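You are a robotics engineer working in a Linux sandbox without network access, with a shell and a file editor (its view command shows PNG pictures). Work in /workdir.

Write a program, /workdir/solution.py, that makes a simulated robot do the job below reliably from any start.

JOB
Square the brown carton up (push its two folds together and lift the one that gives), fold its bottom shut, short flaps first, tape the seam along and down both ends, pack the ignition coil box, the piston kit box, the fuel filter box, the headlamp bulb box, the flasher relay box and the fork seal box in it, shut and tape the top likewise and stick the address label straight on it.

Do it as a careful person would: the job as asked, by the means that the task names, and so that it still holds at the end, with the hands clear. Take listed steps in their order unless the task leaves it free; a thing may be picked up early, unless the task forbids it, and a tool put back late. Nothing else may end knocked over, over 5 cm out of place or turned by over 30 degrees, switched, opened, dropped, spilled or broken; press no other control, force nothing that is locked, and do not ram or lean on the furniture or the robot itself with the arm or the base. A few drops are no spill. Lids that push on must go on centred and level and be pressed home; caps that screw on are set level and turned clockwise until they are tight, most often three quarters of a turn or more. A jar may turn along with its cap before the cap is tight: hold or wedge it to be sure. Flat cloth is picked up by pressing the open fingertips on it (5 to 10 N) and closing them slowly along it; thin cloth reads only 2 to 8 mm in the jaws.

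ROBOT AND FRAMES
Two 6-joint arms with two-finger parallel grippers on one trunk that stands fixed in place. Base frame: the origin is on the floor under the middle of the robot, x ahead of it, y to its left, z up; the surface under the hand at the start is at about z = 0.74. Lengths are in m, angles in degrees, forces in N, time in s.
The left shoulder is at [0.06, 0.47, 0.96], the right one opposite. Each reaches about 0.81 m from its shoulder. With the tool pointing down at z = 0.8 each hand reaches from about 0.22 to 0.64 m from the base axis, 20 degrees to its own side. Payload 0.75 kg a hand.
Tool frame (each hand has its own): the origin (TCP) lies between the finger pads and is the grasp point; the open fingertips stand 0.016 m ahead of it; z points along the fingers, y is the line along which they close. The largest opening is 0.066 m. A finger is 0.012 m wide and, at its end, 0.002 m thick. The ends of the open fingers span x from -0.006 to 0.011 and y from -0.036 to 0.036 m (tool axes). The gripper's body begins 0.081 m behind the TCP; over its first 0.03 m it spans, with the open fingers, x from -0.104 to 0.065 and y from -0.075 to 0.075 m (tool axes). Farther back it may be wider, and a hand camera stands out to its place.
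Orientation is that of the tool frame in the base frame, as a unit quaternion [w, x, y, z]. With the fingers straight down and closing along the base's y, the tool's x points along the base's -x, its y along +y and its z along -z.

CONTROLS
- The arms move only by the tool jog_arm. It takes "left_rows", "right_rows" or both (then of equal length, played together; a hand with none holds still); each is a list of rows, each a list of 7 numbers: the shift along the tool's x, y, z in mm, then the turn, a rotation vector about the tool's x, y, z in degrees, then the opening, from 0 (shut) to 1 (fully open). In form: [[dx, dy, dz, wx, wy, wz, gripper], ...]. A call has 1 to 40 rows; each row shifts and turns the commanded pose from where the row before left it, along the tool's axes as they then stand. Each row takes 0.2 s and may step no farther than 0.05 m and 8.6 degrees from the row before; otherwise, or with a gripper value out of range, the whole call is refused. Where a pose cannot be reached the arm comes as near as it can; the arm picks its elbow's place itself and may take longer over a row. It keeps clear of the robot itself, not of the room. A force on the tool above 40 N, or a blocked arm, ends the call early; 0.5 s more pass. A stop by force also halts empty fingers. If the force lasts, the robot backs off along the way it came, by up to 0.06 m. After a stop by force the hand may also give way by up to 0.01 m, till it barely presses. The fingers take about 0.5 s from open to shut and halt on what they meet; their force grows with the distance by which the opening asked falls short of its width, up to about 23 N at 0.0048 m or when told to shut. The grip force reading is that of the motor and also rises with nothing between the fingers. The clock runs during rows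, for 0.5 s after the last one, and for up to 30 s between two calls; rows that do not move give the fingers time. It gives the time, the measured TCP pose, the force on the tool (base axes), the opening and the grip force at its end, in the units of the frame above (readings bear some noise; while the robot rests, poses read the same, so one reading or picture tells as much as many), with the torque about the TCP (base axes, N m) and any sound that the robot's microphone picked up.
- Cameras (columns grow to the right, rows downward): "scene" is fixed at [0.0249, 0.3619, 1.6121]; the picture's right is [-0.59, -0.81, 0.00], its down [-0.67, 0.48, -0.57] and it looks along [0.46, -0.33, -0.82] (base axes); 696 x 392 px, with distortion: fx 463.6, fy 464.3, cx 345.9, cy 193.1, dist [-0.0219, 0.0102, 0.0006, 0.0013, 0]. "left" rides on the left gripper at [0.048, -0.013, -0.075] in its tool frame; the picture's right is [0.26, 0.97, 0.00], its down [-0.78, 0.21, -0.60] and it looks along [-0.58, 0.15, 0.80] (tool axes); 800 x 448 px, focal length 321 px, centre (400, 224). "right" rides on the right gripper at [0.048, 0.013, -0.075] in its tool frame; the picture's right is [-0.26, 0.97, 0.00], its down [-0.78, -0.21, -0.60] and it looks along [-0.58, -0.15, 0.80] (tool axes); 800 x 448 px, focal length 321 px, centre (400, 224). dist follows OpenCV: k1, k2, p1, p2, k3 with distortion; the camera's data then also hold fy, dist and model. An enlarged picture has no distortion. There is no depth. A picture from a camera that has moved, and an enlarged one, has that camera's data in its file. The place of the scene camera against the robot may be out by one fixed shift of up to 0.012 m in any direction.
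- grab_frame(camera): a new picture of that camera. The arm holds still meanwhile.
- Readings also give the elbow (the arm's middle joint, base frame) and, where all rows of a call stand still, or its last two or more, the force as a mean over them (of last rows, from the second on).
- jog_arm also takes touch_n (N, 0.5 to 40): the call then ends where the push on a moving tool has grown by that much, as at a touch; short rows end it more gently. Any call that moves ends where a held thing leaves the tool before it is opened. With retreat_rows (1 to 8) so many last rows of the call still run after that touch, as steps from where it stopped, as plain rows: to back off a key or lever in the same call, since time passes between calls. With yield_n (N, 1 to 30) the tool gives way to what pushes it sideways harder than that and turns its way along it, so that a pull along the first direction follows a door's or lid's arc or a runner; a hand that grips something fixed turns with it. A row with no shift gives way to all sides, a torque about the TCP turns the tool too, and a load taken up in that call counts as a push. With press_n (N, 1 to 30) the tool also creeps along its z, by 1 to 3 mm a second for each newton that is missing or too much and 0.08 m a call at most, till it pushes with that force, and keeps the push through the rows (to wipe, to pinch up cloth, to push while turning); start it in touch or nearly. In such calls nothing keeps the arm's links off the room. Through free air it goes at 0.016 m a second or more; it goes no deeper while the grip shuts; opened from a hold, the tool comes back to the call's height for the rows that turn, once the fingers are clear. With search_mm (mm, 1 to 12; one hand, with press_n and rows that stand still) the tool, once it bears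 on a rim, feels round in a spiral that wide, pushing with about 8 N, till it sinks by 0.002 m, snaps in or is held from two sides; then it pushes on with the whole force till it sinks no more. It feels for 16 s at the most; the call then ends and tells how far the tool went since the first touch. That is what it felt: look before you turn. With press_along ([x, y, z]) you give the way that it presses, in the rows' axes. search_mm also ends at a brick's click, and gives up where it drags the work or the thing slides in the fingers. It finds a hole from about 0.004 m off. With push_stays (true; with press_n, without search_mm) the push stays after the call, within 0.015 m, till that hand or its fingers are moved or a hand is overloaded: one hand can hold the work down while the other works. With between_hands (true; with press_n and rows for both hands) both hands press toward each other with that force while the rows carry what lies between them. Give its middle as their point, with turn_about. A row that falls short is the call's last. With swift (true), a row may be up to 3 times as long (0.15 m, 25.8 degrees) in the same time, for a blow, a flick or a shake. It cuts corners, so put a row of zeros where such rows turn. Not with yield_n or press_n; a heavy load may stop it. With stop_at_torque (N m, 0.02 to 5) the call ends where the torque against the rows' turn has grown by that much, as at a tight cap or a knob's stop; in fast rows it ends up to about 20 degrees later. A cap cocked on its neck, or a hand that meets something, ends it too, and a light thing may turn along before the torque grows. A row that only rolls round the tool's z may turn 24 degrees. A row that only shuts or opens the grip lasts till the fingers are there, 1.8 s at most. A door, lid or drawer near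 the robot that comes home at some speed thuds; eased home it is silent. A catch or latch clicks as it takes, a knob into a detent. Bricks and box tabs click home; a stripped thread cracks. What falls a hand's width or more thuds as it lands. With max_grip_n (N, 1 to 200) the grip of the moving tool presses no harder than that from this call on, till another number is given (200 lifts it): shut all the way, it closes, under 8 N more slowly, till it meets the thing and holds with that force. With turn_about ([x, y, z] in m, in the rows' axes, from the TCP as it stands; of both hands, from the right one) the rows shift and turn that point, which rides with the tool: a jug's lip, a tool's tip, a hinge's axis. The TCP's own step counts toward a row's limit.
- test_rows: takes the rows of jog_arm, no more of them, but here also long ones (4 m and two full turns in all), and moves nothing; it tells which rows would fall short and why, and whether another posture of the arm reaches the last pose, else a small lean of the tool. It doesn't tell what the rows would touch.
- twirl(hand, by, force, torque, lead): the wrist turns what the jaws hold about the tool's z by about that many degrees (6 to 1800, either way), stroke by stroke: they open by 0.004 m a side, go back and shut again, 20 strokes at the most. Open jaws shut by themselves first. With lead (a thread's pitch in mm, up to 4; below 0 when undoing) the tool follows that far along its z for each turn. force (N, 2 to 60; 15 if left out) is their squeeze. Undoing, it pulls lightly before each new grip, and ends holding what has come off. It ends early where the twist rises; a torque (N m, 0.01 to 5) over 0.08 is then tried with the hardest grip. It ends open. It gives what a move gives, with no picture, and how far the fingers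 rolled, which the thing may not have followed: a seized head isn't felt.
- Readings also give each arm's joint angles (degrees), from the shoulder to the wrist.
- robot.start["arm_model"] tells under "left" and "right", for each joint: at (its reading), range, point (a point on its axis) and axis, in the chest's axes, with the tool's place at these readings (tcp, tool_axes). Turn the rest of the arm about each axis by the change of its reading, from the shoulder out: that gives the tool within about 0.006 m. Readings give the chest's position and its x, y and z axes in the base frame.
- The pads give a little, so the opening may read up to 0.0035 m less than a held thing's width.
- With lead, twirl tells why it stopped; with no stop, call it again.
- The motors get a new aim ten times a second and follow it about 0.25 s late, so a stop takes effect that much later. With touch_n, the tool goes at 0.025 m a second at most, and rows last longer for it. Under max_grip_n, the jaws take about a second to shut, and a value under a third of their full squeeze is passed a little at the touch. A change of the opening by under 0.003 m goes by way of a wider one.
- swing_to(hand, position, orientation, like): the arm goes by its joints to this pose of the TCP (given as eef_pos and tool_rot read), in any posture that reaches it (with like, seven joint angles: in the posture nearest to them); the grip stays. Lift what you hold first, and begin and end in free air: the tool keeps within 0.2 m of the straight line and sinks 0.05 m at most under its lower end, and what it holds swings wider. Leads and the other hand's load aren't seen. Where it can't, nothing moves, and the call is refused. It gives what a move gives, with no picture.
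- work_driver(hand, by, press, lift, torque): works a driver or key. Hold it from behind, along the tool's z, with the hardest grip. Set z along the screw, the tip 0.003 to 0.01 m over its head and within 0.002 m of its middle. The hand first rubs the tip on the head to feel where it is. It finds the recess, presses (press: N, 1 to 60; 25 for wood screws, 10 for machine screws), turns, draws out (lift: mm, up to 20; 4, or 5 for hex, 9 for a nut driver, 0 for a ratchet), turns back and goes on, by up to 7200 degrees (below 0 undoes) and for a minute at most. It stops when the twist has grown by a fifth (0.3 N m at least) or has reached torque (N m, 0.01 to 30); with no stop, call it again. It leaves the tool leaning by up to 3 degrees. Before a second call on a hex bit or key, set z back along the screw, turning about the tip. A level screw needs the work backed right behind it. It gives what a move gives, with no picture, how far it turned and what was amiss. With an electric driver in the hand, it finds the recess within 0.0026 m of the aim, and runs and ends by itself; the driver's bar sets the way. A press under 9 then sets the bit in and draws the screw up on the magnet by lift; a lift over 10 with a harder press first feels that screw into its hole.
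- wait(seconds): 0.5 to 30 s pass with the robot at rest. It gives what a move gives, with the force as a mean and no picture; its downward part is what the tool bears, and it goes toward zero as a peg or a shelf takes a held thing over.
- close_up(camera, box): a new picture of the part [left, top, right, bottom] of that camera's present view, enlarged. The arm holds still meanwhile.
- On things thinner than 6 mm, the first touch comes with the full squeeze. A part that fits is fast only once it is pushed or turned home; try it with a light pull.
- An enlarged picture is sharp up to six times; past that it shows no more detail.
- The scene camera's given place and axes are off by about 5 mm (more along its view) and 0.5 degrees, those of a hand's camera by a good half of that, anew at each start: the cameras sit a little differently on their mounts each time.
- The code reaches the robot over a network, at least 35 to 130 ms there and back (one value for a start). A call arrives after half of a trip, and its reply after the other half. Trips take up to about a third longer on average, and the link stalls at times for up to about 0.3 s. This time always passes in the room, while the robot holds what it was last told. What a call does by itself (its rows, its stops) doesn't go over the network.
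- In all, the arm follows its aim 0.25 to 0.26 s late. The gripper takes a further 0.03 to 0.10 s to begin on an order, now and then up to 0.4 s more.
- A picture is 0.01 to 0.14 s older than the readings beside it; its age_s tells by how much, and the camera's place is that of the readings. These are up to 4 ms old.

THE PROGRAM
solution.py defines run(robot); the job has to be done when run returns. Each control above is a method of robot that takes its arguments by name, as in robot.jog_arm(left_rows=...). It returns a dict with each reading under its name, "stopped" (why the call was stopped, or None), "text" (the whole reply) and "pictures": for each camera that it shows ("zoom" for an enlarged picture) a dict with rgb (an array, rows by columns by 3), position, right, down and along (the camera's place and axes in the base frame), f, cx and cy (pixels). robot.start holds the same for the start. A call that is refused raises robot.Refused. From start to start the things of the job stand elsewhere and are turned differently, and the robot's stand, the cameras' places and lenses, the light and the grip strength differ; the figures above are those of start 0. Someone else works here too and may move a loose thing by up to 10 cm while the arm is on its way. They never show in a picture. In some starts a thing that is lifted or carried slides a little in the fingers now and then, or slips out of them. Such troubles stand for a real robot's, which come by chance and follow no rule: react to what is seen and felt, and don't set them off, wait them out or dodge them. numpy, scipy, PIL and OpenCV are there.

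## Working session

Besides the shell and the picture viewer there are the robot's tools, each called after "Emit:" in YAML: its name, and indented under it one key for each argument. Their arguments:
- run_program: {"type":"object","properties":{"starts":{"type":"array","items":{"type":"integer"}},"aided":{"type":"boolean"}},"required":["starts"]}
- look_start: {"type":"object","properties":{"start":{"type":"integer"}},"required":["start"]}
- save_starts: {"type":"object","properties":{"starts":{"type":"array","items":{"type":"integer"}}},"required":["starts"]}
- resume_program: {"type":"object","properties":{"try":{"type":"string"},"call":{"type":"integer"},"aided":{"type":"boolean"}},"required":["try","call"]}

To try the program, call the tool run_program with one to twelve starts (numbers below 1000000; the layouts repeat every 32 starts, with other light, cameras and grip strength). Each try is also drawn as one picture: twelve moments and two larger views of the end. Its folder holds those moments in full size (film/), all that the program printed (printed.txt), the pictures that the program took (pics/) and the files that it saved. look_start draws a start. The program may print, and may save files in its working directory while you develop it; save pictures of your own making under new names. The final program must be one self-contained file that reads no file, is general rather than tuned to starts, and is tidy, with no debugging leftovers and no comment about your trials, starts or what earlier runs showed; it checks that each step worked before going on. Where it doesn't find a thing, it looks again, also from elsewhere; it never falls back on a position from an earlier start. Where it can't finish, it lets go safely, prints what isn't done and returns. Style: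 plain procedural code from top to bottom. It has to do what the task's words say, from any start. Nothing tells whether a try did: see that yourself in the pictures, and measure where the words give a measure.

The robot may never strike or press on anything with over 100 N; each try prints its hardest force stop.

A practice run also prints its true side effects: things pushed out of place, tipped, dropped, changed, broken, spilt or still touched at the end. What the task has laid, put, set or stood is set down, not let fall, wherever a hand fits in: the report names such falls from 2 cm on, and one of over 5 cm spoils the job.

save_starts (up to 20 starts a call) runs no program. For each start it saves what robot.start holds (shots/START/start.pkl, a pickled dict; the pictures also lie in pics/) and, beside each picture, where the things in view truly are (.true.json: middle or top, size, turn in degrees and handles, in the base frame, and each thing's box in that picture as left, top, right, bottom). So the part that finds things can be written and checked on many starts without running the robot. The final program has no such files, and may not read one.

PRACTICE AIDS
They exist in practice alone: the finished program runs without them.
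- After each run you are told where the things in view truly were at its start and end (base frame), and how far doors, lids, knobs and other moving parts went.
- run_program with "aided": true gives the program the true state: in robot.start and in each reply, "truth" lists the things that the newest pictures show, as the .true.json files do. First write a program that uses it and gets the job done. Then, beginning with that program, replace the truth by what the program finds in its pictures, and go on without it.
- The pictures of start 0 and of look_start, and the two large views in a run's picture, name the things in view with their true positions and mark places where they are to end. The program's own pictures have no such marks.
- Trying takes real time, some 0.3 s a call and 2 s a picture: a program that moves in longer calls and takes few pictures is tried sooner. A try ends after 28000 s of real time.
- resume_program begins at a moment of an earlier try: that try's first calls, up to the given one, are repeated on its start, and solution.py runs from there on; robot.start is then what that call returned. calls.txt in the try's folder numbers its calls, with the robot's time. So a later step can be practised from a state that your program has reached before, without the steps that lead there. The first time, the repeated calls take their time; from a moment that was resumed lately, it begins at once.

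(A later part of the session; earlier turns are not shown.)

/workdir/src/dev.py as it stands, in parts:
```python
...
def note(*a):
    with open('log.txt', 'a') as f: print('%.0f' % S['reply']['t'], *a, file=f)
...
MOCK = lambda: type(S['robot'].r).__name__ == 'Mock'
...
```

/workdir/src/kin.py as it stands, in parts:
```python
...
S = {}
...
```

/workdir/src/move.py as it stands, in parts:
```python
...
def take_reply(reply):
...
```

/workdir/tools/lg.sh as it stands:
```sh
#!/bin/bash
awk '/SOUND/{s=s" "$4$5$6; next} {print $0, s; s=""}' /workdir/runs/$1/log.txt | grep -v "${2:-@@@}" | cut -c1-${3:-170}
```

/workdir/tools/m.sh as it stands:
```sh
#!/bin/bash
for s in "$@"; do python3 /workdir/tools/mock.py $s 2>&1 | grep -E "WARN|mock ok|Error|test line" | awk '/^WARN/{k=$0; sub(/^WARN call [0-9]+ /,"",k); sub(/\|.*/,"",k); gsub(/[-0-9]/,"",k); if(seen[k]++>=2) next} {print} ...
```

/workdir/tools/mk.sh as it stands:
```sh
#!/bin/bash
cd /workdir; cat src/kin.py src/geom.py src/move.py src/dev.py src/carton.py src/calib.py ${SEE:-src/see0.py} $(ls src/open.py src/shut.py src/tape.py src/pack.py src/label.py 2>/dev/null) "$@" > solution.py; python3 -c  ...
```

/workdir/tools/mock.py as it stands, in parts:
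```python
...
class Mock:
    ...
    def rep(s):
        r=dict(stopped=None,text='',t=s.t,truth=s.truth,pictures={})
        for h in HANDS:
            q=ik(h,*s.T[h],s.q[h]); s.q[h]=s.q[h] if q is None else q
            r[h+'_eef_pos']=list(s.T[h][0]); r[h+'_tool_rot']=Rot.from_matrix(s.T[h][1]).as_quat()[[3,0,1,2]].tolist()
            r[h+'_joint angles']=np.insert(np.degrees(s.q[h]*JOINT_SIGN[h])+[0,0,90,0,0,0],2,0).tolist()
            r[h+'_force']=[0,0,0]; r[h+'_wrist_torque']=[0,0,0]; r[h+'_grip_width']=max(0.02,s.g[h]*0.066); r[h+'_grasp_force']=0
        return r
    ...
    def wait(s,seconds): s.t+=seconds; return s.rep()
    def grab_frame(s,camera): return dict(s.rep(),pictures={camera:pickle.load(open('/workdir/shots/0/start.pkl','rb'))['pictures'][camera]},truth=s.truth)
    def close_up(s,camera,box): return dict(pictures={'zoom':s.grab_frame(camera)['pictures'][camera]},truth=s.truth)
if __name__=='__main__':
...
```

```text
truly, parts that move: brown carton back top flap turns from 90 (shut) to 0 (open) degrees: 0 at the start, 0 to 0 on the way, 0 at the end; brown carton right wall turns from 90 (shut) to 0 (open) degrees: 2 at the start, 2 to 2 on the way, 2 at the end; brown carton back wall turns from 90 (shut) to 0 (open) degrees: 178 at the start, 178 to 178 on the way, 178 at the end; brown carton back bottom flap turns from 90 (shut) to 0 (open) degrees: 0 at the start, 0 to 0 on the way, 0 at the end; brown carton right bottom flap turns from 90 (shut) to 0 (open) degrees: -0 at the start, -0 to -0 on the way, -0 at the end; brown carton front bottom flap turns from 90 (shut) to 0 (open) degrees: 0 at the start, 0 to 0 on the way, 0 at the end; brown carton right top flap turns from 90 (shut) to 0 (open) degrees: -0 at the start, -0 to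 -0 on the way, -0 at the end
Traceback (most recent call last):
  File "solution.py", line 1031, in run
    S['tag'] = 'survey'; calibrate(); checkpoint('calibrated')
                         ~~~~~~~~~^^
  File "solution.py", line 645, in calibrate
    views.append(look_at(hand, np.array([far, across * side, 0.76]), np.array([x, y * side, z]), [roll * side]))
                 ~~~~~~~^^^^^^^^^^^^^^^^^^^^^^^^^^^^^^^^^^^^^^^^^^^^^^^^^^^^^^^^^^^^^^^^^^^^^^^^^^^^^^^^^^^^^^^
  File "solution.py", line 628, in look_at
    return take_picture(hand)
  File "solution.py", line 528, in take_picture
    reply = take_reply(S['robot'].grab_frame(camera=hand))
  File "solution.py", line 127, in take_reply
    listed = read_joints(h, reply)
  File "solution.py", line 86, in read_joints
    a = np.array(reply[hand + '_joint angles'], float)[[0, 1, 3, 4, 5, 6]]
                 ~~~~~^^^^^^^^^^^^^^^^^^^^^^^^
KeyError: 'left_joint angles'

start 3: the program crashed; ended at 10 s after 5 calls; force stops 0; side effects: none; picture: runs/073_start3/film.png
truly, at the start (base frame, m): brown carton middle [0.426, 0.034, 0.742], turned -91.0 degrees; ignition coil box middle [0.537, 0.35, 0.764], turned -94.0 degrees; brown carton inside top [0.382, 0.035, 0.818], turned -91.0 degrees; piston kit box middle [0.353, 0.382, 0.765], turned -92.0 degrees; fuel filter box middle [0.444, 0.37, 0.762], turned -99.0 degrees; headlamp bulb box middle [0.433, 0.26, 0.763], turned -93.0 degrees; flasher relay box middle [0.526, 0.241, 0.763], turned -100.0 degrees; fork seal box middle [0.342, 0.276, 0.756], turned -98.0 degrees; address label middle [0.415, -0.481, 0.815], turned -84.0 degrees; brown carton back bottom flap middle [0.334, -0.113, 0.751], turned to 0.0 degrees (shut 90.0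, open 0.0); brown carton right bottom flap middle [0.337, -0.149, 0.744], turned to -0.0 degrees (shut 90.0, open 0.0); brown carton front bottom flap middle [0.338, 0.036, 0.742], turned to 0.0 degrees (shut 90.0, open 0.0); brown carton left bottom flap middle [0.342, 0.071, 0.748], turned to 0.0 degrees (shut 90.0, open 0.0); brown carton back wall middle [0.423, -0.116, 0.751], turned to 178.0 degrees (shut 90.0, open 0.0); order tray middle [0.438, 0.315, 0.746], turned -96.0 degrees; new pad pin middle [0.537, 0.508, 0.766], turned 35.0 degrees
truly, at the end (base frame, m): brown carton middle [0.426, 0.034, 0.742], turned -91.0 degrees; ignition coil box middle [0.537, 0.35, 0.764], turned -94.0 degrees; brown carton inside top [0.382, 0.035, 0.818], turned -91.0 degrees; piston kit box middle [0.353, 0.382, 0.765], turned -92.0 degrees; fuel filter box middle [0.444, 0.37, 0.762], turned -99.0 degrees; headlamp bulb box middle [0.433, 0.26, 0.763], turned -93.0 degrees; flasher relay box middle [0.526, 0.241, 0.763], turned -100.0 degrees; fork seal box middle [0.342, 0.276, 0.756], turned -98.0 degrees; address label middle [0.415, -0.481, 0.815], turned -84.0 degrees; red tape gun middle [0.424, -0.328, 0.769], turned 0.0 degrees; label feeder middle [0.441, -0.478, 0.777], turned -84.0 degrees; brown carton right bottom flap middle [0.337, -0.149, 0.744], turned to -0.0 degrees (shut 90.0, open 0.0); brown carton back bottom flap middle [0.334, -0.113, 0.751], turned to 0.0 degrees (shut 90.0, open 0.0); brown carton right wall middle [0.422, -0.151, 0.744], turned to 2.0 degrees (shut 90.0, open 0.0); order tray middle [0.438, 0.315, 0.746], turned -96.0 degrees; brown carton back wall middle [0.423, -0.116, 0.751], turned to 178.0 degrees (shut 90.0, open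 0.0)
truly, parts that move: brown carton back bottom flap turns from 90 (shut) to 0 (open) degrees: 0 at the start, 0 to 0 on the way, 0 at the end; brown carton right bottom flap turns from 90 (shut) to 0 (open) degrees: -0 at the start, -0 to -0 on the way, -0 at the end; brown carton front bottom flap turns from 90 (shut) to 0 (open) degrees: 0 at the start, 0 to 0 on the way, 0 at the end; brown carton left bottom flap turns from 90 (shut) to 0 (open) degrees: 0 at the start, 0 to 0 on the way, 0 at the end; brown carton back wall turns from 90 (shut) to 0 (open) degrees: 178 at the start, 178 to 178 on the way, 178 at the end; brown carton left wall turns from 90 (shut) to 0 (open) degrees: 2 at the start, 2 to 2 on the way, 2 at the end; brown carton right wall turns from 90 (shut) to 0 (open) degrees: 2 at the start, 2 to 2 on the way, 2 at the end
Traceback (most recent call last):
  File "solution.py", line 1031, in run
    S['tag'] = 'survey'; calibrate(); checkpoint('calibrated')
                         ~~~~~~~~~^^
  File "solution.py", line 645, in calibrate
    views.append(look_at(hand, np.array([far, across * side, 0.76]), np.array([x, y * side, z]), [roll * side]))
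                 ~~~~~~~^^^^^^^^^^^^^^^^^^^^^^^^^^^^^^^^^^^^^^^^^^^^^^^^^^^^^^^^^^^^^^^^^^^^^^^^^^^^^^^^^^^^^^^
  File "solution.py", line 628, in look_at
    return take_picture(hand)
  File "solution.py", line 528, in take_picture
    reply = take_reply(S['robot'].grab_frame(camera=hand))
  File "solution.py", line 127, in take_reply
    listed = read_joints(h, reply)
  File "solution.py", line 86, in read_joints
    a = np.array(reply[hand + '_joint angles'], float)[[0, 1, 3, 4, 5, 6]]
                 ~~~~~^^^^^^^^^^^^^^^^^^^^^^^^
KeyError: 'left_joint angles'

start 4: the program crashed; ended at 12 s after 5 calls; force stops 0; side effects: none; picture: runs/073_start4/film.png
truly, at the start (base frame, m): brown carton middle [0.435, 0.054, 0.742], turned -103.0 degrees; ignition coil box middle [0.588, 0.358, 0.764], turned -87.0 degrees; brown carton inside top [0.391, 0.064, 0.818], turned -103.0 degrees; piston kit box middle [0.401, 0.369, 0.765], turned -85.0 degrees; fuel filter box middle [0.493, 0.367, 0.762], turned -92.0 degrees; headlamp bulb box middle [0.494, 0.257, 0.763], turned -86.0 degrees; flasher relay box middle [0.589, 0.248, 0.763], turned -93.0 degrees; fork seal box middle [0.402, 0.263, 0.756], turned -91.0 degrees; address label middle [0.55, -0.464, 0.815], turned -94.0 degrees; order tray middle [0.494, 0.312, 0.746], turned -89.0 degrees; brown carton back bottom flap middle [0.315, -0.072, 0.751], turned to 0.0 degrees (shut 90.0, open 0.0); new pad pin middle [0.537, 0.508, 0.766], turned 35.0 degrees; brown carton back wall middle [0.402, -0.092, 0.751], turned to 178.0 degrees (shut 90.0, open 0.0); brown carton front bottom flap middle [0.348, 0.074, 0.742], turned to 0.0 degrees (shut 90.0, open 0.0); brown carton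 left bottom flap middle [0.36, 0.107, 0.748], turned to 0.0 degrees (shut 90.0, open 0.0); new brake pad middle [0.6, 0.485, 0.783], turned -90.0 degrees
truly, at the end (base frame, m): ignition coil box middle [0.588, 0.358, 0.764], turned -87.0 degrees; brown carton inside top [0.391, 0.064, 0.818], turned -103.0 degrees; piston kit box middle [0.401, 0.369, 0.765], turned -85.0 degrees; fuel filter box middle [0.493, 0.367, 0.762], turned -92.0 degrees; headlamp bulb box middle [0.494, 0.257, 0.763], turned -86.0 degrees; flasher relay box middle [0.589, 0.248, 0.763], turned -93.0 degrees; fork seal box middle [0.402, 0.263, 0.756], turned -91.0 degrees; address label middle [0.55, -0.464, 0.815], turned -94.0 degrees; red tape gun middle [0.433, -0.301, 0.769], turned -4.0 degrees; order tray middle [0.494, 0.312, 0.746], turned -89.0 degrees; brown carton right wall middle [0.394, -0.126, 0.744], turned to 2.0 degrees (shut 90.0, open 0.0); brown carton left bottom flap middle [0.36, 0.107, 0.748], turned to 0.0 degrees (shut 90.0, open 0.0); brown carton left wall middle [0.442, 0.089, 0.748], turned to 2.0 degrees (shut 90.0, open 0.0); brown carton back bottom flap middle [0.315, -0.072, 0.751], turned to 0.0 degrees (shut 90.0, open 0.0); brown carton back wall middle [0.402, -0.092, 0.751], turned to 178.0 degrees (shut 90.0, open 0.0); brown carton front bottom flap middle [0.348, 0.074, 0.742], turned to 0.0 degrees (shut 90.0, open 0.0)
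truly, parts that move: brown carton back bottom flap turns from 90 (shut) to 0 (open) degrees: 0 at the start, 0 to 0 on the way, 0 at the end; brown carton back wall turns from 90 (shut) to 0 (open) degrees: 178 at the start, 178 to 178 on the way, 178 at the end; brown carton front bottom flap turns from 90 (shut) to 0 (open) degrees: 0 at the start, 0 to 0 on the way, 0 at the end; brown carton left bottom flap turns from 90 (shut) to 0 (open) degrees: 0 at the start, 0 to 0 on the way, 0 at the end; brown carton left wall turns from 90 (shut) to 0 (open) degrees: 2 at the start, 2 to 2 on the way, 2 at the end; brown carton right wall turns from 90 (shut) to 0 (open) degrees: 2 at the start, 2 to 2 on the way, 2 at the end
Traceback (most recent call last):
  File "solution.py", line 1031, in run
    S['tag'] = 'survey'; calibrate(); checkpoint('calibrated')
                         ~~~~~~~~~^^
  File "solution.py", line 645, in calibrate
    views.append(look_at(hand, np.array([far, across * side, 0.76]), np.array([x, y * side, z]), [roll * side]))
                 ~~~~~~~^^^^^^^^^^^^^^^^^^^^^^^^^^^^^^^^^^^^^^^^^^^^^^^^^^^^^^^^^^^^^^^^^^^^^^^^^^^^^^^^^^^^^^^
  File "solution.py", line 628, in look_at
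    return take_picture(hand)
  File "solution.py", line 528, in take_picture
    reply = take_reply(S['robot'].grab_frame(camera=hand))
  File "solution.py", line 127, in take_reply
    listed = read_joints(h, reply)
  File "solution.py", line 86, in read_joints
    a = np.array(reply[hand + '_joint angles'], float)[[0, 1, 3, 4, 5, 6]]
                 ~~~~~^^^^^^^^^^^^^^^^^^^^^^^^
KeyError: 'left_joint angles'

start 5: the program crashed; ended at 11 s after 5 calls; force stops 0; side effects: none; picture: runs/073_start5/film.png
truly, at the start (base frame, m): brown carton middle [0.41, 0.05, 0.742], turned -90.0 degrees; ignition coil box middle [0.526, 0.341, 0.764], turned -87.0 degrees; brown carton inside top [0.365, 0.05, 0.818], turned -90.0 degrees; piston kit box middle [0.339, 0.352, 0.765], turned -85.0 degrees; fuel filter box middle [0.431, 0.35, 0.762], turned -92.0 degrees; headlamp bulb box middle [0.433, 0.24, 0.763], turned -86.0 degrees; flasher relay box middle [0.528, 0.231, 0.763], turned -93.0 degrees; fork seal box middle [0.34, 0.246, 0.756], turned -91.0 degrees; address label middle [0.455, -0.461, 0.815], turned -93.0 degrees; new pad pin middle [0.487, 0.508, 0.766], turned 35.0 degrees; order tray middle [0.432, 0.295, 0.746], turned -89.0 degrees; new brake pad middle [0.55, 0.485, 0.783], turned -90.0 degrees; pad holder middle [0.525, 0.51, 0.753], turned -90.0 degrees; new brake pad middle [0.55, 0.535, 0.783], turned -90.0 degrees; brown carton back bottom flap middle [0.321, -0.1, 0.751], turned to 0.0 degrees (shut 90.0, open 0.0); brown carton front bottom flap middle [0.321, 0.05, 0.742], turned to 0.0 degrees (shut 90.0, open 0.0)
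truly, at the end (base frame, m): brown carton middle [0.41, 0.05, 0.742], turned -90.0 degrees; ignition coil box middle [0.526, 0.341, 0.764], turned -87.0 degrees; brown carton inside top [0.365, 0.05, 0.818], turned -90.0 degrees; piston kit box middle [0.339, 0.352, 0.765], turned -85.0 degrees; fuel filter box middle [0.431, 0.35, 0.762], turned -92.0 degrees; headlamp bulb box middle [0.433, 0.24, 0.763], turned -86.0 degrees; flasher relay box middle [0.528, 0.231, 0.763], turned -93.0 degrees; fork seal box middle [0.34, 0.246, 0.756], turned -91.0 degrees; address label middle [0.455, -0.461, 0.815], turned -93.0 degrees; red tape gun middle [0.414, -0.285, 0.769], turned -6.0 degrees; label feeder middle [0.481, -0.462, 0.777], turned -93.0 degrees; brown carton right bottom flap middle [0.325, -0.135, 0.744], turned to -0.0 degrees (shut 90.0, open 0.0); order tray middle [0.432, 0.295, 0.746], turned -89.0 degrees; brown carton back bottom flap middle [0.321, -0.1, 0.751], turned to 0.0 degrees (shut 90.0, open 0.0); brown carton right wall middle [0.41, -0.135, 0.744], turned to 2.0 degrees (shut 90.0, open 0.0); brown carton left wall middle [0.41, 0.085, 0.748], turned to 2.0 degrees (shut 90.0, open 0.0)
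truly, parts that move: brown carton back bottom flap turns from 90 (shut) to 0 (open) degrees: 0 at the start, 0 to 0 on the way, 0 at the end; brown carton front bottom flap turns from 90 (shut) to 0 (open) degrees: 0 at the start, 0 to 0 on the way, 0 at the end; brown carton right bottom flap turns from 90 (shut) to 0 (open) degrees: -0 at the start, -0 to -0 on the way, -0 at the end; brown carton left wall turns from 90 (shut) to 0 (open) degrees: 2 at the start, 2 to 2 on the way, 2 at the end; brown carton left bottom flap turns from 90 (shut) to 0 (open) degrees: 0 at the start, 0 to 0 on the way, 0 at the end; brown carton right wall turns from 90 (shut) to 0 (open) degrees: 2 at the start, 2 to 2 on the way, 2 at the end
Traceback (most recent call last):
  File "solution.py", line 1031, in run
    S['tag'] = 'survey'; calibrate(); checkpoint('calibrated')
                         ~~~~~~~~~^^
  File "solution.py", line 645, in calibrate
    views.append(look_at(hand, np.array([far, across * side, 0.76]), np.array([x, y * side, z]), [roll * side]))
                 ~~~~~~~^^^^^^^^^^^^^^^^^^^^^^^^^^^^^^^^^^^^^^^^^^^^^^^^^^^^^^^^^^^^^^^^^^^^^^^^^^^^^^^^^^^^^^^
  File "solution.py", line 628, in look_at
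    return take_picture(hand)
  File "solution.py", line 528, in take_picture
    reply = take_reply(S['robot'].grab_frame(camera=hand))
  File "solution.py", line 127, in take_reply
    listed = read_joints(h, reply)
  File "solution.py", line 86, in read_joints
    a = np.array(reply[hand + '_joint angles'], float)[[0, 1, 3, 4, 5, 6]]
                 ~~~~~^^^^^^^^^^^^^^^^^^^^^^^^
KeyError: 'left_joint angles'

start 6: the program crashed; ended at 12 s after 5 calls; force stops 0; side effects: none; picture: runs/073_start6/film.png
truly, at the start (base frame, m): brown carton middle [0.46, 0.05, 0.742], turned -90.0 degrees; ignition coil box middle [0.584, 0.342, 0.764], turned -92.0 degrees; brown carton inside top [0.415, 0.05, 0.818], turned -90.0 degrees; piston kit box middle [0.399, 0.369, 0.765], turned -90.0 degrees; fuel filter box middle [0.49, 0.359, 0.762], turned -97.0 degrees; headlamp bulb box middle [0.482, 0.249, 0.763], turned -91.0 degrees; flasher relay box middle [0.576, 0.232, 0.763], turned -98.0 degrees; fork seal box middle [0.391, 0.263, 0.756], turned -96.0 degrees; address label middle [0.493, -0.467, 0.815], turned -81.0 degrees; brown carton back bottom flap middle [0.371, -0.1, 0.751], turned to 0.0 degrees (shut 90.0, open 0.0); brown carton front bottom flap middle [0.371, 0.05, 0.742], turned to 0.0 degrees (shut 90.0, open 0.0); brown carton back wall middle [0.46, -0.1, 0.751], turned to 178.0 degrees (shut 90.0, open 0.0); brown carton left bottom flap middle [0.375, 0.085, 0.748], turned to 0.0 degrees (shut 90.0, open 0.0); brown carton left wall middle [0.46, 0.085, 0.748], turned to 2.0 degrees (shut 90.0, open 0.0); brown carton back top flap middle [0.549, -0.1, 0.751], turned to 0.0 degrees (shut 90.0, open 0.0); brown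 carton front top flap middle [0.549, 0.05, 0.742], turned to 0.0 degrees (shut 90.0, open 0.0)
truly, at the end (base frame, m): brown carton middle [0.46, 0.05, 0.742], turned -90.0 degrees; ignition coil box middle [0.584, 0.342, 0.764], turned -92.0 degrees; brown carton inside top [0.415, 0.05, 0.818], turned -90.0 degrees; piston kit box middle [0.399, 0.369, 0.765], turned -90.0 degrees; fuel filter box middle [0.49, 0.359, 0.762], turned -97.0 degrees; headlamp bulb box middle [0.482, 0.249, 0.763], turned -91.0 degrees; flasher relay box middle [0.576, 0.232, 0.763], turned -98.0 degrees; fork seal box middle [0.391, 0.263, 0.756], turned -96.0 degrees; address label middle [0.493, -0.467, 0.815], turned -81.0 degrees; red tape gun middle [0.429, -0.277, 0.769], turned -2.0 degrees; label feeder middle [0.518, -0.463, 0.777], turned -81.0 degrees; brown carton right bottom flap middle [0.375, -0.135, 0.744], turned to -0.0 degrees (shut 90.0, open 0.0); brown carton back bottom flap middle [0.371, -0.1, 0.751], turned to 0.0 degrees (shut 90.0, open 0.0); order tray middle [0.486, 0.304, 0.746], turned -94.0 degrees; brown carton left bottom flap middle [0.375, 0.085, 0.748], turned to 0.0 degrees (shut 90.0, open 0.0); brown carton right wall middle [0.46, -0.135, 0.744], turned to 2.0 degrees (shut 90.0, open 0.0)
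truly, parts that move: brown carton back bottom flap turns from 90 (shut) to 0 (open) degrees: 0 at the start, 0 to 0 on the way, 0 at the end; brown carton front bottom flap turns from 90 (shut) to 0 (open) degrees: 0 at the start, 0 to 0 on the way, 0 at the end; brown carton back wall turns from 90 (shut) to 0 (open) degrees: 178 at the start, 178 to 178 on the way, 178 at the end; brown carton left bottom flap turns from 90 (shut) to 0 (open) degrees: 0 at the start, 0 to 0 on the way, 0 at the end; brown carton left wall turns from 90 (shut) to 0 (open) degrees: 2 at the start, 2 to 2 on the way, 2 at the end; brown carton back top flap turns from 90 (shut) to 0 (open) degrees: 0 at the start, 0 to 0 on the way, 0 at the end; brown carton front top flap turns from 90 (shut) to 0 (open) degrees: 0 at the start, 0 to 0 on the way, 0 at the end; brown carton right bottom flap turns from 90 (shut) to 0 (open) degrees: -0 at the start, -0 to -0 on the way, -0 at the end
Traceback (most recent call last):
  File "solution.py", line 1031, in run
    S['tag'] = 'survey'; calibrate(); checkpoint('calibrated')
                         ~~~~~~~~~^^
  File "solution.py", line 645, in calibrate
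    views.append(look_at(hand, np.array([far, across * side, 0.76]), np.array([x, y * side, z]), [roll * side]))
                 ~~~~~~~^^^^^^^^^^^^^^^^^^^^^^^^^^^^^^^^^^^^^^^^^^^^^^^^^^^^^^^^^^^^^^^^^^^^^^^^^^^^^^^^^^^^^^^
  File "solution.py", line 628, in look_at
    return take_picture(hand)
  File "solution.py", line 528, in take_picture
    reply = take_reply(S['robot'].grab_frame(camera=hand))
  File "solution.py", line 127, in take_reply
    listed = read_joints(h, reply)
  File "solution.py", line 86, in read_joints
    a = np.array(reply[hand + '_joint angles'], float)[[0, 1, 3, 4, 5, 6]]
                 ~~~~~^^^^^^^^^^^^^^^^^^^^^^^^
KeyError: 'left_joint angles'

start 7: the program crashed; ended at 12 s after 5 calls; force stops 0; side effects: none; picture: runs/073_start7/film.png
truly, at the start (base frame, m): brown carton middle [0.46, 0.05, 0.742], turned -90.0 degrees; ignition coil box middle [0.546, 0.339, 0.764], turned -91.0 degrees; brown carton inside top [0.415, 0.05, 0.818], turned -90.0 degrees; piston kit box middle [0.36, 0.362, 0.765], turned -89.0 degrees; fuel filter box middle [0.452, 0.354, 0.762], turned -96.0 degrees; headlamp bulb box middle [0.446, 0.244, 0.763], turned -90.0 degrees; flasher relay box middle [0.54, 0.229, 0.763], turned -97.0 degrees; fork seal box middle [0.355, 0.256, 0.756], turned -95.0 degrees; address label middle [0.474, -0.482, 0.815], turned -76.0 degrees; order tray middle [0.449, 0.299, 0.746], turned -93.0 degrees; new pad pin middle [0.537, 0.508, 0.766], turned 35.0 degrees; brown carton left wall middle [0.46, 0.085, 0.748], turned to 2.0 degrees (shut 90.0, open 0.0); brown carton left bottom flap middle [0.375, 0.085, 0.748], turned to 0.0 degrees (shut 90.0, open 0.0); new brake pad middle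 [0.6, 0.485, 0.783], turned -90.0 degrees; brown carton left top flap middle [0.545, 0.085, 0.748], turned to 0.0 degrees (shut 90.0, open 0.0); pad holder middle [0.575, 0.51, 0.753], turned -90.0 degrees
truly, at the end (base frame, m): brown carton middle [0.46, 0.05, 0.742], turned -90.0 degrees; ignition coil box middle [0.546, 0.339, 0.764], turned -91.0 degrees; brown carton inside top [0.415, 0.05, 0.818], turned -90.0 degrees; piston kit box middle [0.36, 0.362, 0.765], turned -89.0 degrees; fuel filter box middle [0.452, 0.354, 0.762], turned -96.0 degrees; headlamp bulb box middle [0.446, 0.244, 0.763], turned -90.0 degrees; flasher relay box middle [0.54, 0.229, 0.763], turned -97.0 degrees; fork seal box middle [0.355, 0.256, 0.756], turned -95.0 degrees; address label middle [0.474, -0.482, 0.815], turned -76.0 degrees; red tape gun middle [0.429, -0.309, 0.769], turned 3.0 degrees; label feeder middle [0.5, -0.476, 0.777], turned -76.0 degrees; brown carton right bottom flap middle [0.375, -0.135, 0.744], turned to -0.0 degrees (shut 90.0, open 0.0); order tray middle [0.449, 0.299, 0.746], turned -93.0 degrees; brown carton back bottom flap middle [0.371, -0.1, 0.751], turned to 0.0 degrees (shut 90.0, open 0.0); brown carton left bottom flap middle [0.375, 0.085, 0.748], turned to 0.0 degrees (shut 90.0, open 0.0); brown carton left wall middle [0.46, 0.085, 0.748], turned to 2.0 degrees (shut 90.0, open 0.0)
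truly, parts that move: brown carton left wall turns from 90 (shut) to 0 (open) degrees: 2 at the start, 2 to 2 on the way, 2 at the end; brown carton left bottom flap turns from 90 (shut) to 0 (open) degrees: 0 at the start, 0 to 0 on the way, 0 at the end; brown carton left top flap turns from 90 (shut) to 0 (open) degrees: 0 at the start, 0 to 0 on the way, 0 at the end; brown carton back bottom flap turns from 90 (shut) to 0 (open) degrees: 0 at the start, 0 to 0 on the way, 0 at the end; brown carton front bottom flap turns from 90 (shut) to 0 (open) degrees: 0 at the start, 0 to 0 on the way, 0 at the end; brown carton right bottom flap turns from 90 (shut) to 0 (open) degrees: -0 at the start, -0 to -0 on the way, -0 at the end
Traceback (most recent call last):
  File "solution.py", line 1031, in run
    S['tag'] = 'survey'; calibrate(); checkpoint('calibrated')
                         ~~~~~~~~~^^
  File "solution.py", line 645, in calibrate
    views.append(look_at(hand, np.array([far, across * side, 0.76]), np.array([x, y * side, z]), [roll * side]))
                 ~~~~~~~^^^^^^^^^^^^^^^^^^^^^^^^^^^^^^^^^^^^^^^^^^^^^^^^^^^^^^^^^^^^^^^^^^^^^^^^^^^^^^^^^^^^^^^
  File "solution.py", line 628, in look_at
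    return take_picture(hand)
  File "solution.py", line 528, in take_picture
    reply = take_reply(S['robot'].grab_frame(camera=hand))
  File "solution.py", line 127, in take_reply
    listed = read_joints(h, reply)
  File "solution.py", line 86, in read_joints
    a = np.array(reply[hand + '_joint angles'], float)[[0, 1, 3, 4, 5, 6]]
                 ~~~~~^^^^^^^^^^^^^^^^^^^^^^^^
KeyError: 'left_joint angles'

start 8: the program crashed; ended at 11 s after 5 calls; force stops 0; side effects: none; picture: runs/073_start8/film.png
truly, at the start (base frame, m): brown carton middle [0.476, 0.053, 0.742], turned -89.0 degrees; ignition coil box middle [0.539, 0.341, 0.764], turned -90.0 degrees; brown carton inside top [0.431, 0.052, 0.818], turned -89.0 degrees; piston kit box middle [0.352, 0.362, 0.765], turned -88.0 degrees; fuel filter box middle [0.444, 0.355, 0.762], turned -95.0 degrees; headlamp bulb box middle [0.44, 0.245, 0.763], turned -89.0 degrees; flasher relay box middle [0.534, 0.231, 0.763], turned -96.0 degrees; fork seal box middle [0.348, 0.256, 0.756], turned -94.0 degrees; address label middle [0.491, -0.462, 0.815], turned -118.0 degrees; order tray middle [0.442, 0.3, 0.746], turned -92.0 degrees; brown carton back bottom flap middle [0.389, -0.098, 0.751], turned to 0.0 degrees (shut 90.0, open 0.0); brown carton back wall middle [0.478, -0.097, 0.751], turned to 178.0 degrees (shut 90.0, open 0.0); brown carton front bottom flap middle [0.387, 0.052, 0.742], turned to 0.0 degrees (shut 90.0, open 0.0); brown carton left bottom flap middle [0.39, 0.087, 0.748], turned to 0.0 degrees (shut 90.0, open 0.0); new pad pin middle [0.537, 0.508, 0.766], turned 35.0 degrees; new brake pad middle [0.6, 0.485, 0.783], turned -90.0 degrees
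truly, at the end (base frame, m): brown carton middle [0.476, 0.053, 0.742], turned -89.0 degrees; ignition coil box middle [0.539, 0.341, 0.764], turned -90.0 degrees; brown carton inside top [0.431, 0.052, 0.818], turned -89.0 degrees; piston kit box middle [0.352, 0.362, 0.765], turned -88.0 degrees; fuel filter box middle [0.444, 0.355, 0.762], turned -95.0 degrees; headlamp bulb box middle [0.44, 0.245, 0.763], turned -89.0 degrees; flasher relay box middle [0.534, 0.231, 0.763], turned -96.0 degrees; fork seal box middle [0.348, 0.256, 0.756], turned -94.0 degrees; address label middle [0.491, -0.462, 0.815], turned -118.0 degrees; red tape gun middle [0.455, -0.289, 0.769], turned -9.0 degrees; label feeder middle [0.514, -0.474, 0.777], turned -118.0 degrees; order tray middle [0.442, 0.3, 0.746], turned -92.0 degrees; brown carton right bottom flap middle [0.393, -0.133, 0.744], turned to -0.0 degrees (shut 90.0, open 0.0); brown carton left bottom flap middle [0.39, 0.087, 0.748], turned to 0.0 degrees (shut 90.0, open 0.0); brown carton left wall middle [0.475, 0.088, 0.748], turned to 2.0 degrees (shut 90.0, open 0.0); brown carton back bottom flap middle [0.389, -0.098, 0.751], turned to 0.0 degrees (shut 90.0, open 0.0)
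truly, parts that move: brown carton back bottom flap turns from 90 (shut) to 0 (open) degrees: 0 at the start, 0 to 0 on the way, 0 at the end; brown carton back wall turns from 90 (shut) to 0 (open) degrees: 178 at the start, 178 to 178 on the way, 178 at the end; brown carton front bottom flap turns from 90 (shut) to 0 (open) degrees: 0 at the start, 0 to 0 on the way, 0 at the end; brown carton left bottom flap turns from 90 (shut) to 0 (open) degrees: 0 at the start, 0 to 0 on the way, 0 at the end; brown carton left wall turns from 90 (shut) to 0 (open) degrees: 2 at the start, 2 to 2 on the way, 2 at the end; brown carton right bottom flap turns from 90 (shut) to 0 (open) degrees: -0 at the start, -0 to -0 on the way, -0 at the end
Traceback (most recent call last):
  File "solution.py", line 1031, in run
    S['tag'] = 'survey'; calibrate(); checkpoint('calibrated')
                         ~~~~~~~~~^^
  File "solution.py", line 645, in calibrate
    views.append(look_at(hand, np.array([far, across * side, 0.76]), np.array([x, y * side, z]), [roll * side]))
                 ~~~~~~~^^^^^^^^^^^^^^^^^^^^^^^^^^^^^^^^^^^^^^^^^^^^^^^^^^^^^^^^^^^^^^^^^^^^^^^^^^^^^^^^^^^^^^^
  File "solution.py", line 628, in look_at
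    return take_picture(hand)
  File "solution.py", line 528, in take_picture
    reply = take_reply(S['robot'].grab_frame(camera=hand))
  File "solution.py", line 127, in take_reply
    listed = read_joints(h, reply)
  File "solution.py", line 86, in read_joints
    a = np.array(reply[hand + '_joint angles'], float)[[0, 1, 3, 4, 5, 6]]
                 ~~~~~^^^^^^^^^^^^^^^^^^^^^^^^
KeyError: 'left_joint angles'

start 9: the program crashed; ended at 12 s after 5 calls; force stops 0; side effects: none; picture: runs/073_start9/film.png
truly, at the start (base frame, m): brown carton middle [0.477, 0.055, 0.742], turned -95.0 degrees; ignition coil box middle [0.531, 0.348, 0.764], turned -93.0 degrees; brown carton inside top [0.432, 0.058, 0.818], turned -95.0 degrees; piston kit box middle [0.346, 0.376, 0.765], turned -91.0 degrees; fuel filter box middle [0.437, 0.366, 0.762], turned -98.0 degrees; headlamp bulb box middle [0.428, 0.256, 0.763], turned -92.0 degrees; flasher relay box middle [0.522, 0.238, 0.763], turned -99.0 degrees; fork seal box middle [0.337, 0.271, 0.756], turned -97.0 degrees; address label middle [0.525, -0.471, 0.815], turned -85.0 degrees; order tray middle [0.432, 0.311, 0.746], turned -95.0 degrees; brown carton back bottom flap middle [0.375, -0.087, 0.751], turned to 0.0 degrees (shut 90.0, open 0.0); new pad pin middle [0.537, 0.508, 0.766], turned 35.0 degrees; brown carton front bottom flap middle [0.388, 0.062, 0.742], turned to 0.0 degrees (shut 90.0, open 0.0); brown carton left bottom flap middle [0.395, 0.097, 0.748], turned to 0.0 degrees (shut 90.0, open 0.0); new brake pad middle [0.6, 0.485, 0.783], turned -90.0 degrees; brown carton back wall middle [0.464, -0.095, 0.751], turned to 178.0 degrees (shut 90.0, open 0.0)
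truly, at the end (base frame, m): brown carton middle [0.477, 0.055, 0.742], turned -95.0 degrees; ignition coil box middle [0.531, 0.348, 0.764], turned -93.0 degrees; brown carton inside top [0.432, 0.058, 0.818], turned -95.0 degrees; piston kit box middle [0.346, 0.376, 0.765], turned -91.0 degrees; fuel filter box middle [0.437, 0.366, 0.762], turned -98.0 degrees; headlamp bulb box middle [0.428, 0.256, 0.763], turned -92.0 degrees; flasher relay box middle [0.522, 0.238, 0.763], turned -99.0 degrees; fork seal box middle [0.337, 0.271, 0.756], turned -97.0 degrees; address label middle [0.525, -0.471, 0.815], turned -85.0 degrees; red tape gun middle [0.427, -0.293, 0.769], turned 3.0 degrees; order tray middle [0.432, 0.311, 0.746], turned -95.0 degrees; brown carton right bottom flap middle [0.376, -0.123, 0.744], turned to -0.0 degrees (shut 90.0, open 0.0); label feeder middle [0.551, -0.469, 0.777], turned -85.0 degrees; brown carton left bottom flap middle [0.395, 0.097, 0.748], turned to 0.0 degrees (shut 90.0, open 0.0); brown carton left wall middle [0.48, 0.09, 0.748], turned to 2.0 degrees (shut 90.0, open 0.0); brown carton back bottom flap middle [0.375, -0.087, 0.751], turned to 0.0 degrees (shut 90.0, open 0.0)
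truly, parts that move: brown carton back bottom flap turns from 90 (shut) to 0 (open) degrees: 0 at the start, 0 to 0 on the way, 0 at the end; brown carton front bottom flap turns from 90 (shut) to 0 (open) degrees: 0 at the start, 0 to 0 on the way, 0 at the end; brown carton left bottom flap turns from 90 (shut) to 0 (open) degrees: 0 at the start, 0 to 0 on the way, 0 at the end; brown carton back wall turns from 90 (shut) to 0 (open) degrees: 178 at the start, 178 to 178 on the way, 178 at the end; brown carton left wall turns from 90 (shut) to 0 (open) degrees: 2 at the start, 2 to 2 on the way, 2 at the end; brown carton right bottom flap turns from 90 (shut) to 0 (open) degrees: -0 at the start, -0 to -0 on the way, -0 at the end
Traceback (most recent call last):
  File "solution.py", line 1031, in run
    S['tag'] = 'survey'; calibrate(); checkpoint('calibrated')
                         ~~~~~~~~~^^
  File "solution.py", line 645, in calibrate
    views.append(look_at(hand, np.array([far, across * side, 0.76]), np.array([x, y * side, z]), [roll * side]))
                 ~~~~~~~^^^^^^^^^^^^^^^^^^^^^^^^^^^^^^^^^^^^^^^^^^^^^^^^^^^^^^^^^^^^^^^^^^^^^^^^^^^^^^^^^^^^^^^
  File "solution.py", line 628, in look_at
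    return take_picture(hand)
  File "solution.py", line 528, in take_picture
    reply = take_reply(S['robot'].grab_frame(camera=hand))
  File "solution.py", line 127, in take_reply
    listed = read_joints(h, reply)
  File "solution.py", line 86, in read_joints
    a = np.array(reply[hand + '_joint angles'], float)[[0, 1, 3, 4, 5, 6]]
                 ~~~~~^^^^^^^^^^^^^^^^^^^^^^^^
KeyError: 'left_joint angles'

start 16: the program crashed; ended at 12 s after 5 calls; force stops 0; side effects: none; picture: runs/073_start16/film.png
truly, at the start (base frame, m): brown carton middle [0.396, -0.008, 0.742], turned 2.0 degrees; ignition coil box middle [0.569, 0.333, 0.764], turned -90.0 degrees; brown carton inside top [0.397, -0.052, 0.818], turned 2.0 degrees; piston kit box middle [0.383, 0.352, 0.765], turned -88.0 degrees; fuel filter box middle [0.475, 0.346, 0.762], turned -95.0 degrees; headlamp bulb box middle [0.471, 0.236, 0.763], turned -89.0 degrees; flasher relay box middle [0.566, 0.223, 0.763], turned -96.0 degrees; fork seal box middle [0.379, 0.246, 0.756], turned -94.0 degrees; address label middle [0.51, -0.483, 0.815], turned -69.0 degrees; brown carton left bottom flap middle [0.364, -0.094, 0.748], turned to 0.0 degrees (shut 90.0, open 0.0); brown carton left wall middle [0.36, -0.009, 0.748], turned to 2.0 degrees (shut 90.0, open 0.0); brown carton front bottom flap middle [0.399, -0.096, 0.742], turned to 0.0 degrees (shut 90.0, open 0.0); brown carton left top flap middle [0.357, 0.076, 0.748], turned to 0.0 degrees (shut 90.0, open 0.0); brown carton front top flap middle [0.392, 0.081, 0.742], turned to 0.0 degrees (shut 90.0, open 0.0); brown carton back wall middle [0.545, -0.002, 0.751], turned to 178.0 degrees (shut 90.0, open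 0.0); brown carton back bottom flap middle [0.549, -0.091, 0.751], turned to 0.0 degrees (shut 90.0, open 0.0)
truly, at the end (base frame, m): brown carton middle [0.396, -0.008, 0.742], turned 2.0 degrees; ignition coil box middle [0.569, 0.333, 0.764], turned -90.0 degrees; brown carton inside top [0.397, -0.052, 0.818], turned 2.0 degrees; piston kit box middle [0.383, 0.352, 0.765], turned -88.0 degrees; fuel filter box middle [0.475, 0.346, 0.762], turned -95.0 degrees; headlamp bulb box middle [0.471, 0.236, 0.763], turned -89.0 degrees; flasher relay box middle [0.566, 0.223, 0.763], turned -96.0 degrees; fork seal box middle [0.379, 0.246, 0.756], turned -94.0 degrees; address label middle [0.51, -0.483, 0.815], turned -69.0 degrees; red tape gun middle [0.45, -0.316, 0.769], turned 1.0 degrees; order tray middle [0.473, 0.291, 0.746], turned -92.0 degrees; label feeder middle [0.534, -0.473, 0.777], turned -69.0 degrees; brown carton left bottom flap middle [0.364, -0.094, 0.748], turned to 0.0 degrees (shut 90.0, open 0.0); brown carton left top flap middle [0.357, 0.076, 0.748], turned to 0.0 degrees (shut 90.0, open 0.0); brown carton front top flap middle [0.392, 0.081, 0.742], turned to 0.0 degrees (shut 90.0, open 0.0); brown carton front bottom flap middle [0.399, -0.096, 0.742], turned to 0.0 degrees (shut 90.0, open 0.0)
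truly, parts that move: brown carton left bottom flap turns from 90 (shut) to 0 (open) degrees: 0 at the start, 0 to 0 on the way, 0 at the end; brown carton left wall turns from 90 (shut) to 0 (open) degrees: 2 at the start, 2 to 2 on the way, 2 at the end; brown carton front bottom flap turns from 90 (shut) to 0 (open) degrees: 0 at the start, 0 to 0 on the way, 0 at the end; brown carton left top flap turns from 90 (shut) to 0 (open) degrees: 0 at the start, 0 to 0 on the way, 0 at the end; brown carton front top flap turns from 90 (shut) to 0 (open) degrees: 0 at the start, 0 to 0 on the way, 0 at the end; brown carton back wall turns from 90 (shut) to 0 (open) degrees: 178 at the start, 178 to 178 on the way, 178 at the end; brown carton back bottom flap turns from 90 (shut) to 0 (open) degrees: 0 at the start, 0 to 0 on the way, 0 at the end; brown carton back top flap turns from 90 (shut) to 0 (open) degrees: 0 at the start, 0 to 0 on the way, 0 at the end
Traceback (most recent call last):
  File "solution.py", line 1031, in run
    S['tag'] = 'survey'; calibrate(); checkpoint('calibrated')
                         ~~~~~~~~~^^
  File "solution.py", line 645, in calibrate
    views.append(look_at(hand, np.array([far, across * side, 0.76]), np.array([x, y * side, z]), [roll * side]))
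                 ~~~~~~~^^^^^^^^^^^^^^^^^^^^^^^^^^^^^^^^^^^^^^^^^^^^^^^^^^^^^^^^^^^^^^^^^^^^^^^^^^^^^^^^^^^^^^^
  File "solution.py", line 628, in look_at
    return take_picture(hand)
  File "solution.py", line 528, in take_picture
    reply = take_reply(S['robot'].grab_frame(camera=hand))
  File "solution.py", line 127, in take_reply
    listed = read_joints(h, reply)
  File "solution.py", line 86, in read_joints
    a = np.array(reply[hand + '_joint angles'], float)[[0, 1, 3, 4, 5, 6]]
                 ~~~~~^^^^^^^^^^^^^^^^^^^^^^^^
KeyError: 'left_joint angles'

start 17: the program crashed; ended at 11 s after 5 calls; force stops 0; side effects: none; picture: runs/073_start17/film.png
truly, at the start (base frame, m): brown carton middle [0.46, 0.05, 0.742], turned -90.0 degrees; ignition coil box middle [0.329, 0.421, 0.764], turned 1.0 degrees; brown carton inside top [0.415, 0.05, 0.818], turned -90.0 degrees; piston kit box middle [0.312, 0.234, 0.765], turned 3.0 degrees; fuel filter box middle [0.317, 0.326, 0.762], turned -4.0 degrees; headlamp bulb box middle [0.427, 0.324, 0.763], turned 2.0 degrees; flasher relay box middle [0.439, 0.419, 0.763], turned -5.0 degrees; fork seal box middle [0.418, 0.232, 0.756], turned -3.0 degrees; address label middle [0.411, -0.466, 0.815], turned -88.0 degrees; order tray middle [0.372, 0.325, 0.746], turned -1.0 degrees; brown carton back bottom flap middle [0.371, -0.1, 0.751], turned to 0.0 degrees (shut 90.0, open 0.0); brown carton front bottom flap middle [0.371, 0.05, 0.742], turned to 0.0 degrees (shut 90.0, open 0.0); new pad pin middle [0.537, 0.508, 0.766], turned 35.0 degrees; brown carton left bottom flap middle [0.375, 0.085, 0.748], turned to 0.0 degrees (shut 90.0, open 0.0); brown carton back wall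 middle [0.46, -0.1, 0.751], turned to 178.0 degrees (shut 90.0, open 0.0); new brake pad middle [0.6, 0.485, 0.783], turned -90.0 degrees
truly, at the end (base frame, m): brown carton middle [0.46, 0.05, 0.742], turned -90.0 degrees; ignition coil box middle [0.329, 0.421, 0.764], turned 1.0 degrees; brown carton inside top [0.415, 0.05, 0.818], turned -90.0 degrees; piston kit box middle [0.312, 0.234, 0.765], turned 3.0 degrees; fuel filter box middle [0.317, 0.326, 0.762], turned -4.0 degrees; headlamp bulb box middle [0.427, 0.324, 0.763], turned 2.0 degrees; flasher relay box middle [0.439, 0.419, 0.763], turned -5.0 degrees; fork seal box middle [0.418, 0.232, 0.756], turned -3.0 degrees; address label middle [0.411, -0.466, 0.815], turned -88.0 degrees; label feeder middle [0.437, -0.465, 0.777], turned -88.0 degrees; red tape gun middle [0.46, -0.279, 0.769], turned -7.0 degrees; brown carton right bottom flap middle [0.375, -0.135, 0.744], turned to -0.0 degrees (shut 90.0, open 0.0); order tray middle [0.372, 0.325, 0.746], turned -1.0 degrees; brown carton left bottom flap middle [0.375, 0.085, 0.748], turned to 0.0 degrees (shut 90.0, open 0.0); brown carton back bottom flap middle [0.371, -0.1, 0.751], turned to 0.0 degrees (shut 90.0, open 0.0); brown carton left wall middle [0.46, 0.085, 0.748], turned to 2.0 degrees (shut 90.0, open 0.0)
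truly, parts that move: brown carton back bottom flap turns from 90 (shut) to 0 (open) degrees: 0 at the start, 0 to 0 on the way, 0 at the end; brown carton front bottom flap turns from 90 (shut) to 0 (open) degrees: 0 at the start, 0 to 0 on the way, 0 at the end; brown carton left bottom flap turns from 90 (shut) to 0 (open) degrees: 0 at the start, 0 to 0 on the way, 0 at the end; brown carton back wall turns from 90 (shut) to 0 (open) degrees: 178 at the start, 178 to 178 on the way, 178 at the end; brown carton left wall turns from 90 (shut) to 0 (open) degrees: 2 at the start, 2 to 2 on the way, 2 at the end; brown carton right bottom flap turns from 90 (shut) to 0 (open) degrees: -0 at the start, -0 to -0 on the way, -0 at the end
Traceback (most recent call last):
  File "solution.py", line 1031, in run
    S['tag'] = 'survey'; calibrate(); checkpoint('calibrated')
                         ~~~~~~~~~^^
  File "solution.py", line 645, in calibrate
    views.append(look_at(hand, np.array([far, across * side, 0.76]), np.array([x, y * side, z]), [roll * side]))
                 ~~~~~~~^^^^^^^^^^^^^^^^^^^^^^^^^^^^^^^^^^^^^^^^^^^^^^^^^^^^^^^^^^^^^^^^^^^^^^^^^^^^^^^^^^^^^^^
  File "solution.py", line 628, in look_at
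    return take_picture(hand)
  File "solution.py", line 528, in take_picture
    reply = take_reply(S['robot'].grab_frame(camera=hand))
  File "solution.py", line 127, in take_reply
    listed = read_joints(h, reply)
  File "solution.py", line 86, in read_joints
    a = np.array(reply[hand + '_joint angles'], float)[[0, 1, 3, 4, 5, 6]]
                 ~~~~~^^^^^^^^^^^^^^^^^^^^^^^^
KeyError: 'left_joint angles'
```

```bash
cd /workdir && python3 - <<'EOF'
s=open('src/calib.py').read()
s=s.replace("""    reply = take_reply(S['robot'].grab_frame(camera=hand))
""","""    take_reply(S['robot'].wait(seconds=0.5))
    reply = S['robot'].grab_frame(camera=hand)
""")
open('src/calib.py','w').write(s)
s=open('tools/mock.py').read()
s=s.replace("return dict(s.rep(),pictures=","return dict(pictures=")
open('tools/mock.py','w').write(s)
open('src/wrap.py','w').write('''
def run(robot, run=run):
    try: run(robot)
    except Exception as e:
        if MOCK(): raise
        import traceback; note('CRASH', repr(e)[:300], [(f.name, f.lineno) for f in traceback.extract_tb(e.__traceback__)][1:]); print('crashed', repr(e)[:100])
''')
s=open('tools/mk.sh').read()
s=s.replace('"$@" >','"$@" src/wrap.py >')
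open('tools/mk.sh','w').write(s)
EOF
tools/mk.sh exp/e50.py; tools/m.sh 0 | grep -v 'q5\|test line'
```

```text
mock ok, t=219
```

Emit:
run_program:
  starts: [17]
  aided: true

```text
start 17: the program ran to its end; ended at 234 s after 120 calls; force stops 0; side effects: none; picture: runs/074_start17/film.png
truly, at the start (base frame, m): brown carton middle [0.46, 0.05, 0.742], turned -90.0 degrees; ignition coil box middle [0.329, 0.421, 0.764], turned 1.0 degrees; brown carton inside top [0.415, 0.05, 0.818], turned -90.0 degrees; piston kit box middle [0.312, 0.234, 0.765], turned 3.0 degrees; fuel filter box middle [0.317, 0.326, 0.762], turned -4.0 degrees; headlamp bulb box middle [0.427, 0.324, 0.763], turned 2.0 degrees; flasher relay box middle [0.439, 0.419, 0.763], turned -5.0 degrees; fork seal box middle [0.418, 0.232, 0.756], turned -3.0 degrees; address label middle [0.411, -0.466, 0.815], turned -88.0 degrees; order tray middle [0.372, 0.325, 0.746], turned -1.0 degrees; brown carton back bottom flap middle [0.371, -0.1, 0.751], turned to 0.0 degrees (shut 90.0, open 0.0); brown carton front bottom flap middle [0.371, 0.05, 0.742], turned to 0.0 degrees (shut 90.0, open 0.0); new pad pin middle [0.537, 0.508, 0.766], turned 35.0 degrees; brown carton left bottom flap middle [0.375, 0.085, 0.748], turned to 0.0 degrees (shut 90.0, open 0.0); brown carton back wall middle [0.46, -0.1, 0.751], turned to 178.0 degrees (shut 90.0, open 0.0); new brake pad middle [0.6, 0.485, 0.783], turned -90.0 degrees
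truly, at the end (base frame, m): brown carton middle [0.46, 0.05, 0.742], turned -90.0 degrees; ignition coil box middle [0.329, 0.421, 0.764], turned 1.0 degrees; brown carton inside top [0.415, 0.05, 0.818], turned -90.0 degrees; piston kit box middle [0.312, 0.234, 0.765], turned 3.0 degrees; fuel filter box middle [0.317, 0.326, 0.762], turned -4.0 degrees; headlamp bulb box middle [0.427, 0.324, 0.763], turned 2.0 degrees; flasher relay box middle [0.439, 0.419, 0.763], turned -5.0 degrees; fork seal box middle [0.418, 0.232, 0.756], turned -3.0 degrees; address label middle [0.411, -0.466, 0.815], turned -88.0 degrees; order tray middle [0.372, 0.325, 0.746], turned -1.0 degrees; label feeder middle [0.437, -0.465, 0.777], turned -88.0 degrees; red tape gun middle [0.46, -0.279, 0.769], turned -7.0 degrees; brown carton right bottom flap middle [0.375, -0.135, 0.744], turned to -0.0 degrees (shut 90.0, open 0.0); brown carton back bottom flap middle [0.371, -0.1, 0.751], turned to 0.0 degrees (shut 90.0, open 0.0); new pad pin middle [0.537, 0.508, 0.766], turned 35.0 degrees; brown carton left bottom flap middle [0.375, 0.085, 0.748], turned to 0.0 degrees (shut 90.0, open 0.0)
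truly, parts that move: brown carton back bottom flap turns from 90 (shut) to 0 (open) degrees: 0 at the start, 0 to 0 on the way, 0 at the end; brown carton front bottom flap turns from 90 (shut) to 0 (open) degrees: 0 at the start, 0 to 0 on the way, 0 at the end; brown carton left bottom flap turns from 90 (shut) to 0 (open) degrees: 0 at the start, 0 to 0 on the way, 0 at the end; brown carton back wall turns from 90 (shut) to 0 (open) degrees: 178 at the start, 178 to 178 on the way, 178 at the end; brown carton left wall turns from 90 (shut) to 0 (open) degrees: 2 at the start, 2 to 2 on the way, 2 at the end; brown carton left top flap turns from 90 (shut) to 0 (open) degrees: 0 at the start, 0 to 0 on the way, 0 at the end; brown carton back top flap turns from 90 (shut) to 0 (open) degrees: 0 at the start, 0 to 0 on the way, 0 at the end; brown carton front top flap turns from 90 (shut) to 0 (open) degrees: 0 at the start, 0 to 0 on the way, 0 at the end
```

```bash
cd /workdir; tools/lg.sh 074_start17 @@@ 400; cat > tools/vs.py <<'EOF'
import pickle, sys, cv2, numpy as np
def load(run):
    out=[]
    with open('/workdir/runs/%s/views.pkl'%run,'rb') as f:
        while True:
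            try: v=pickle.load(f)
            except EOFError: break
            v['rgb']=cv2.imdecode(v['rgb'],1); out.append(v)
    return out
def sheet(ims, cols, scale, path='/workdir/view/a.png'):
    ims=[cv2.resize(i,None,fx=scale,fy=scale,interpolation=cv2.INTER_AREA) for i in ims]; ims+= [ims[0]*0]*(-len(ims)%cols)
    cv2.imwrite(path,np.vstack([np.hstack(ims[i:i+cols]) for i in range(0,len(ims),cols)])[:,:,::-1])
def tagged(v,i=''):
    im=v['rgb'].copy(); cv2.putText(im,'%s %s %s'%(i,v['hand'][0],v['tag']),(5,30),0,1,(255,255,0),2); return im
if __name__=='__main__':
    V=load(sys.argv[1]); idx=eval(sys.argv[2]) if len(sys.argv)>2 else range(len(V))
    sheet([tagged(V[i],i) for i in idx], int(sys.argv[3]) if len(sys.argv)>3 else 6, float(sys.argv[4]) if len(sys.argv)>4 else 0.35)
EOF
python3 tools/vs.py 074_start17
```

```text
157 calibrated [17, 152, 176, 126, 95, 111, 249, 228, 189, 140, 137, 103, 6, 193, 187, 188, 110, 194, 161, 175, 166, 129, 178, 172] [[0.1, -0.4, -0.4, -1.4, -1.7, -0.3], [-0.8, -0.7, -0.3, 1.4, 0.1, -4.0]] [0.3 0.3 0.4 1.3 1.2 1.1] 
157 CHECKPOINT calibrated call 77 
```

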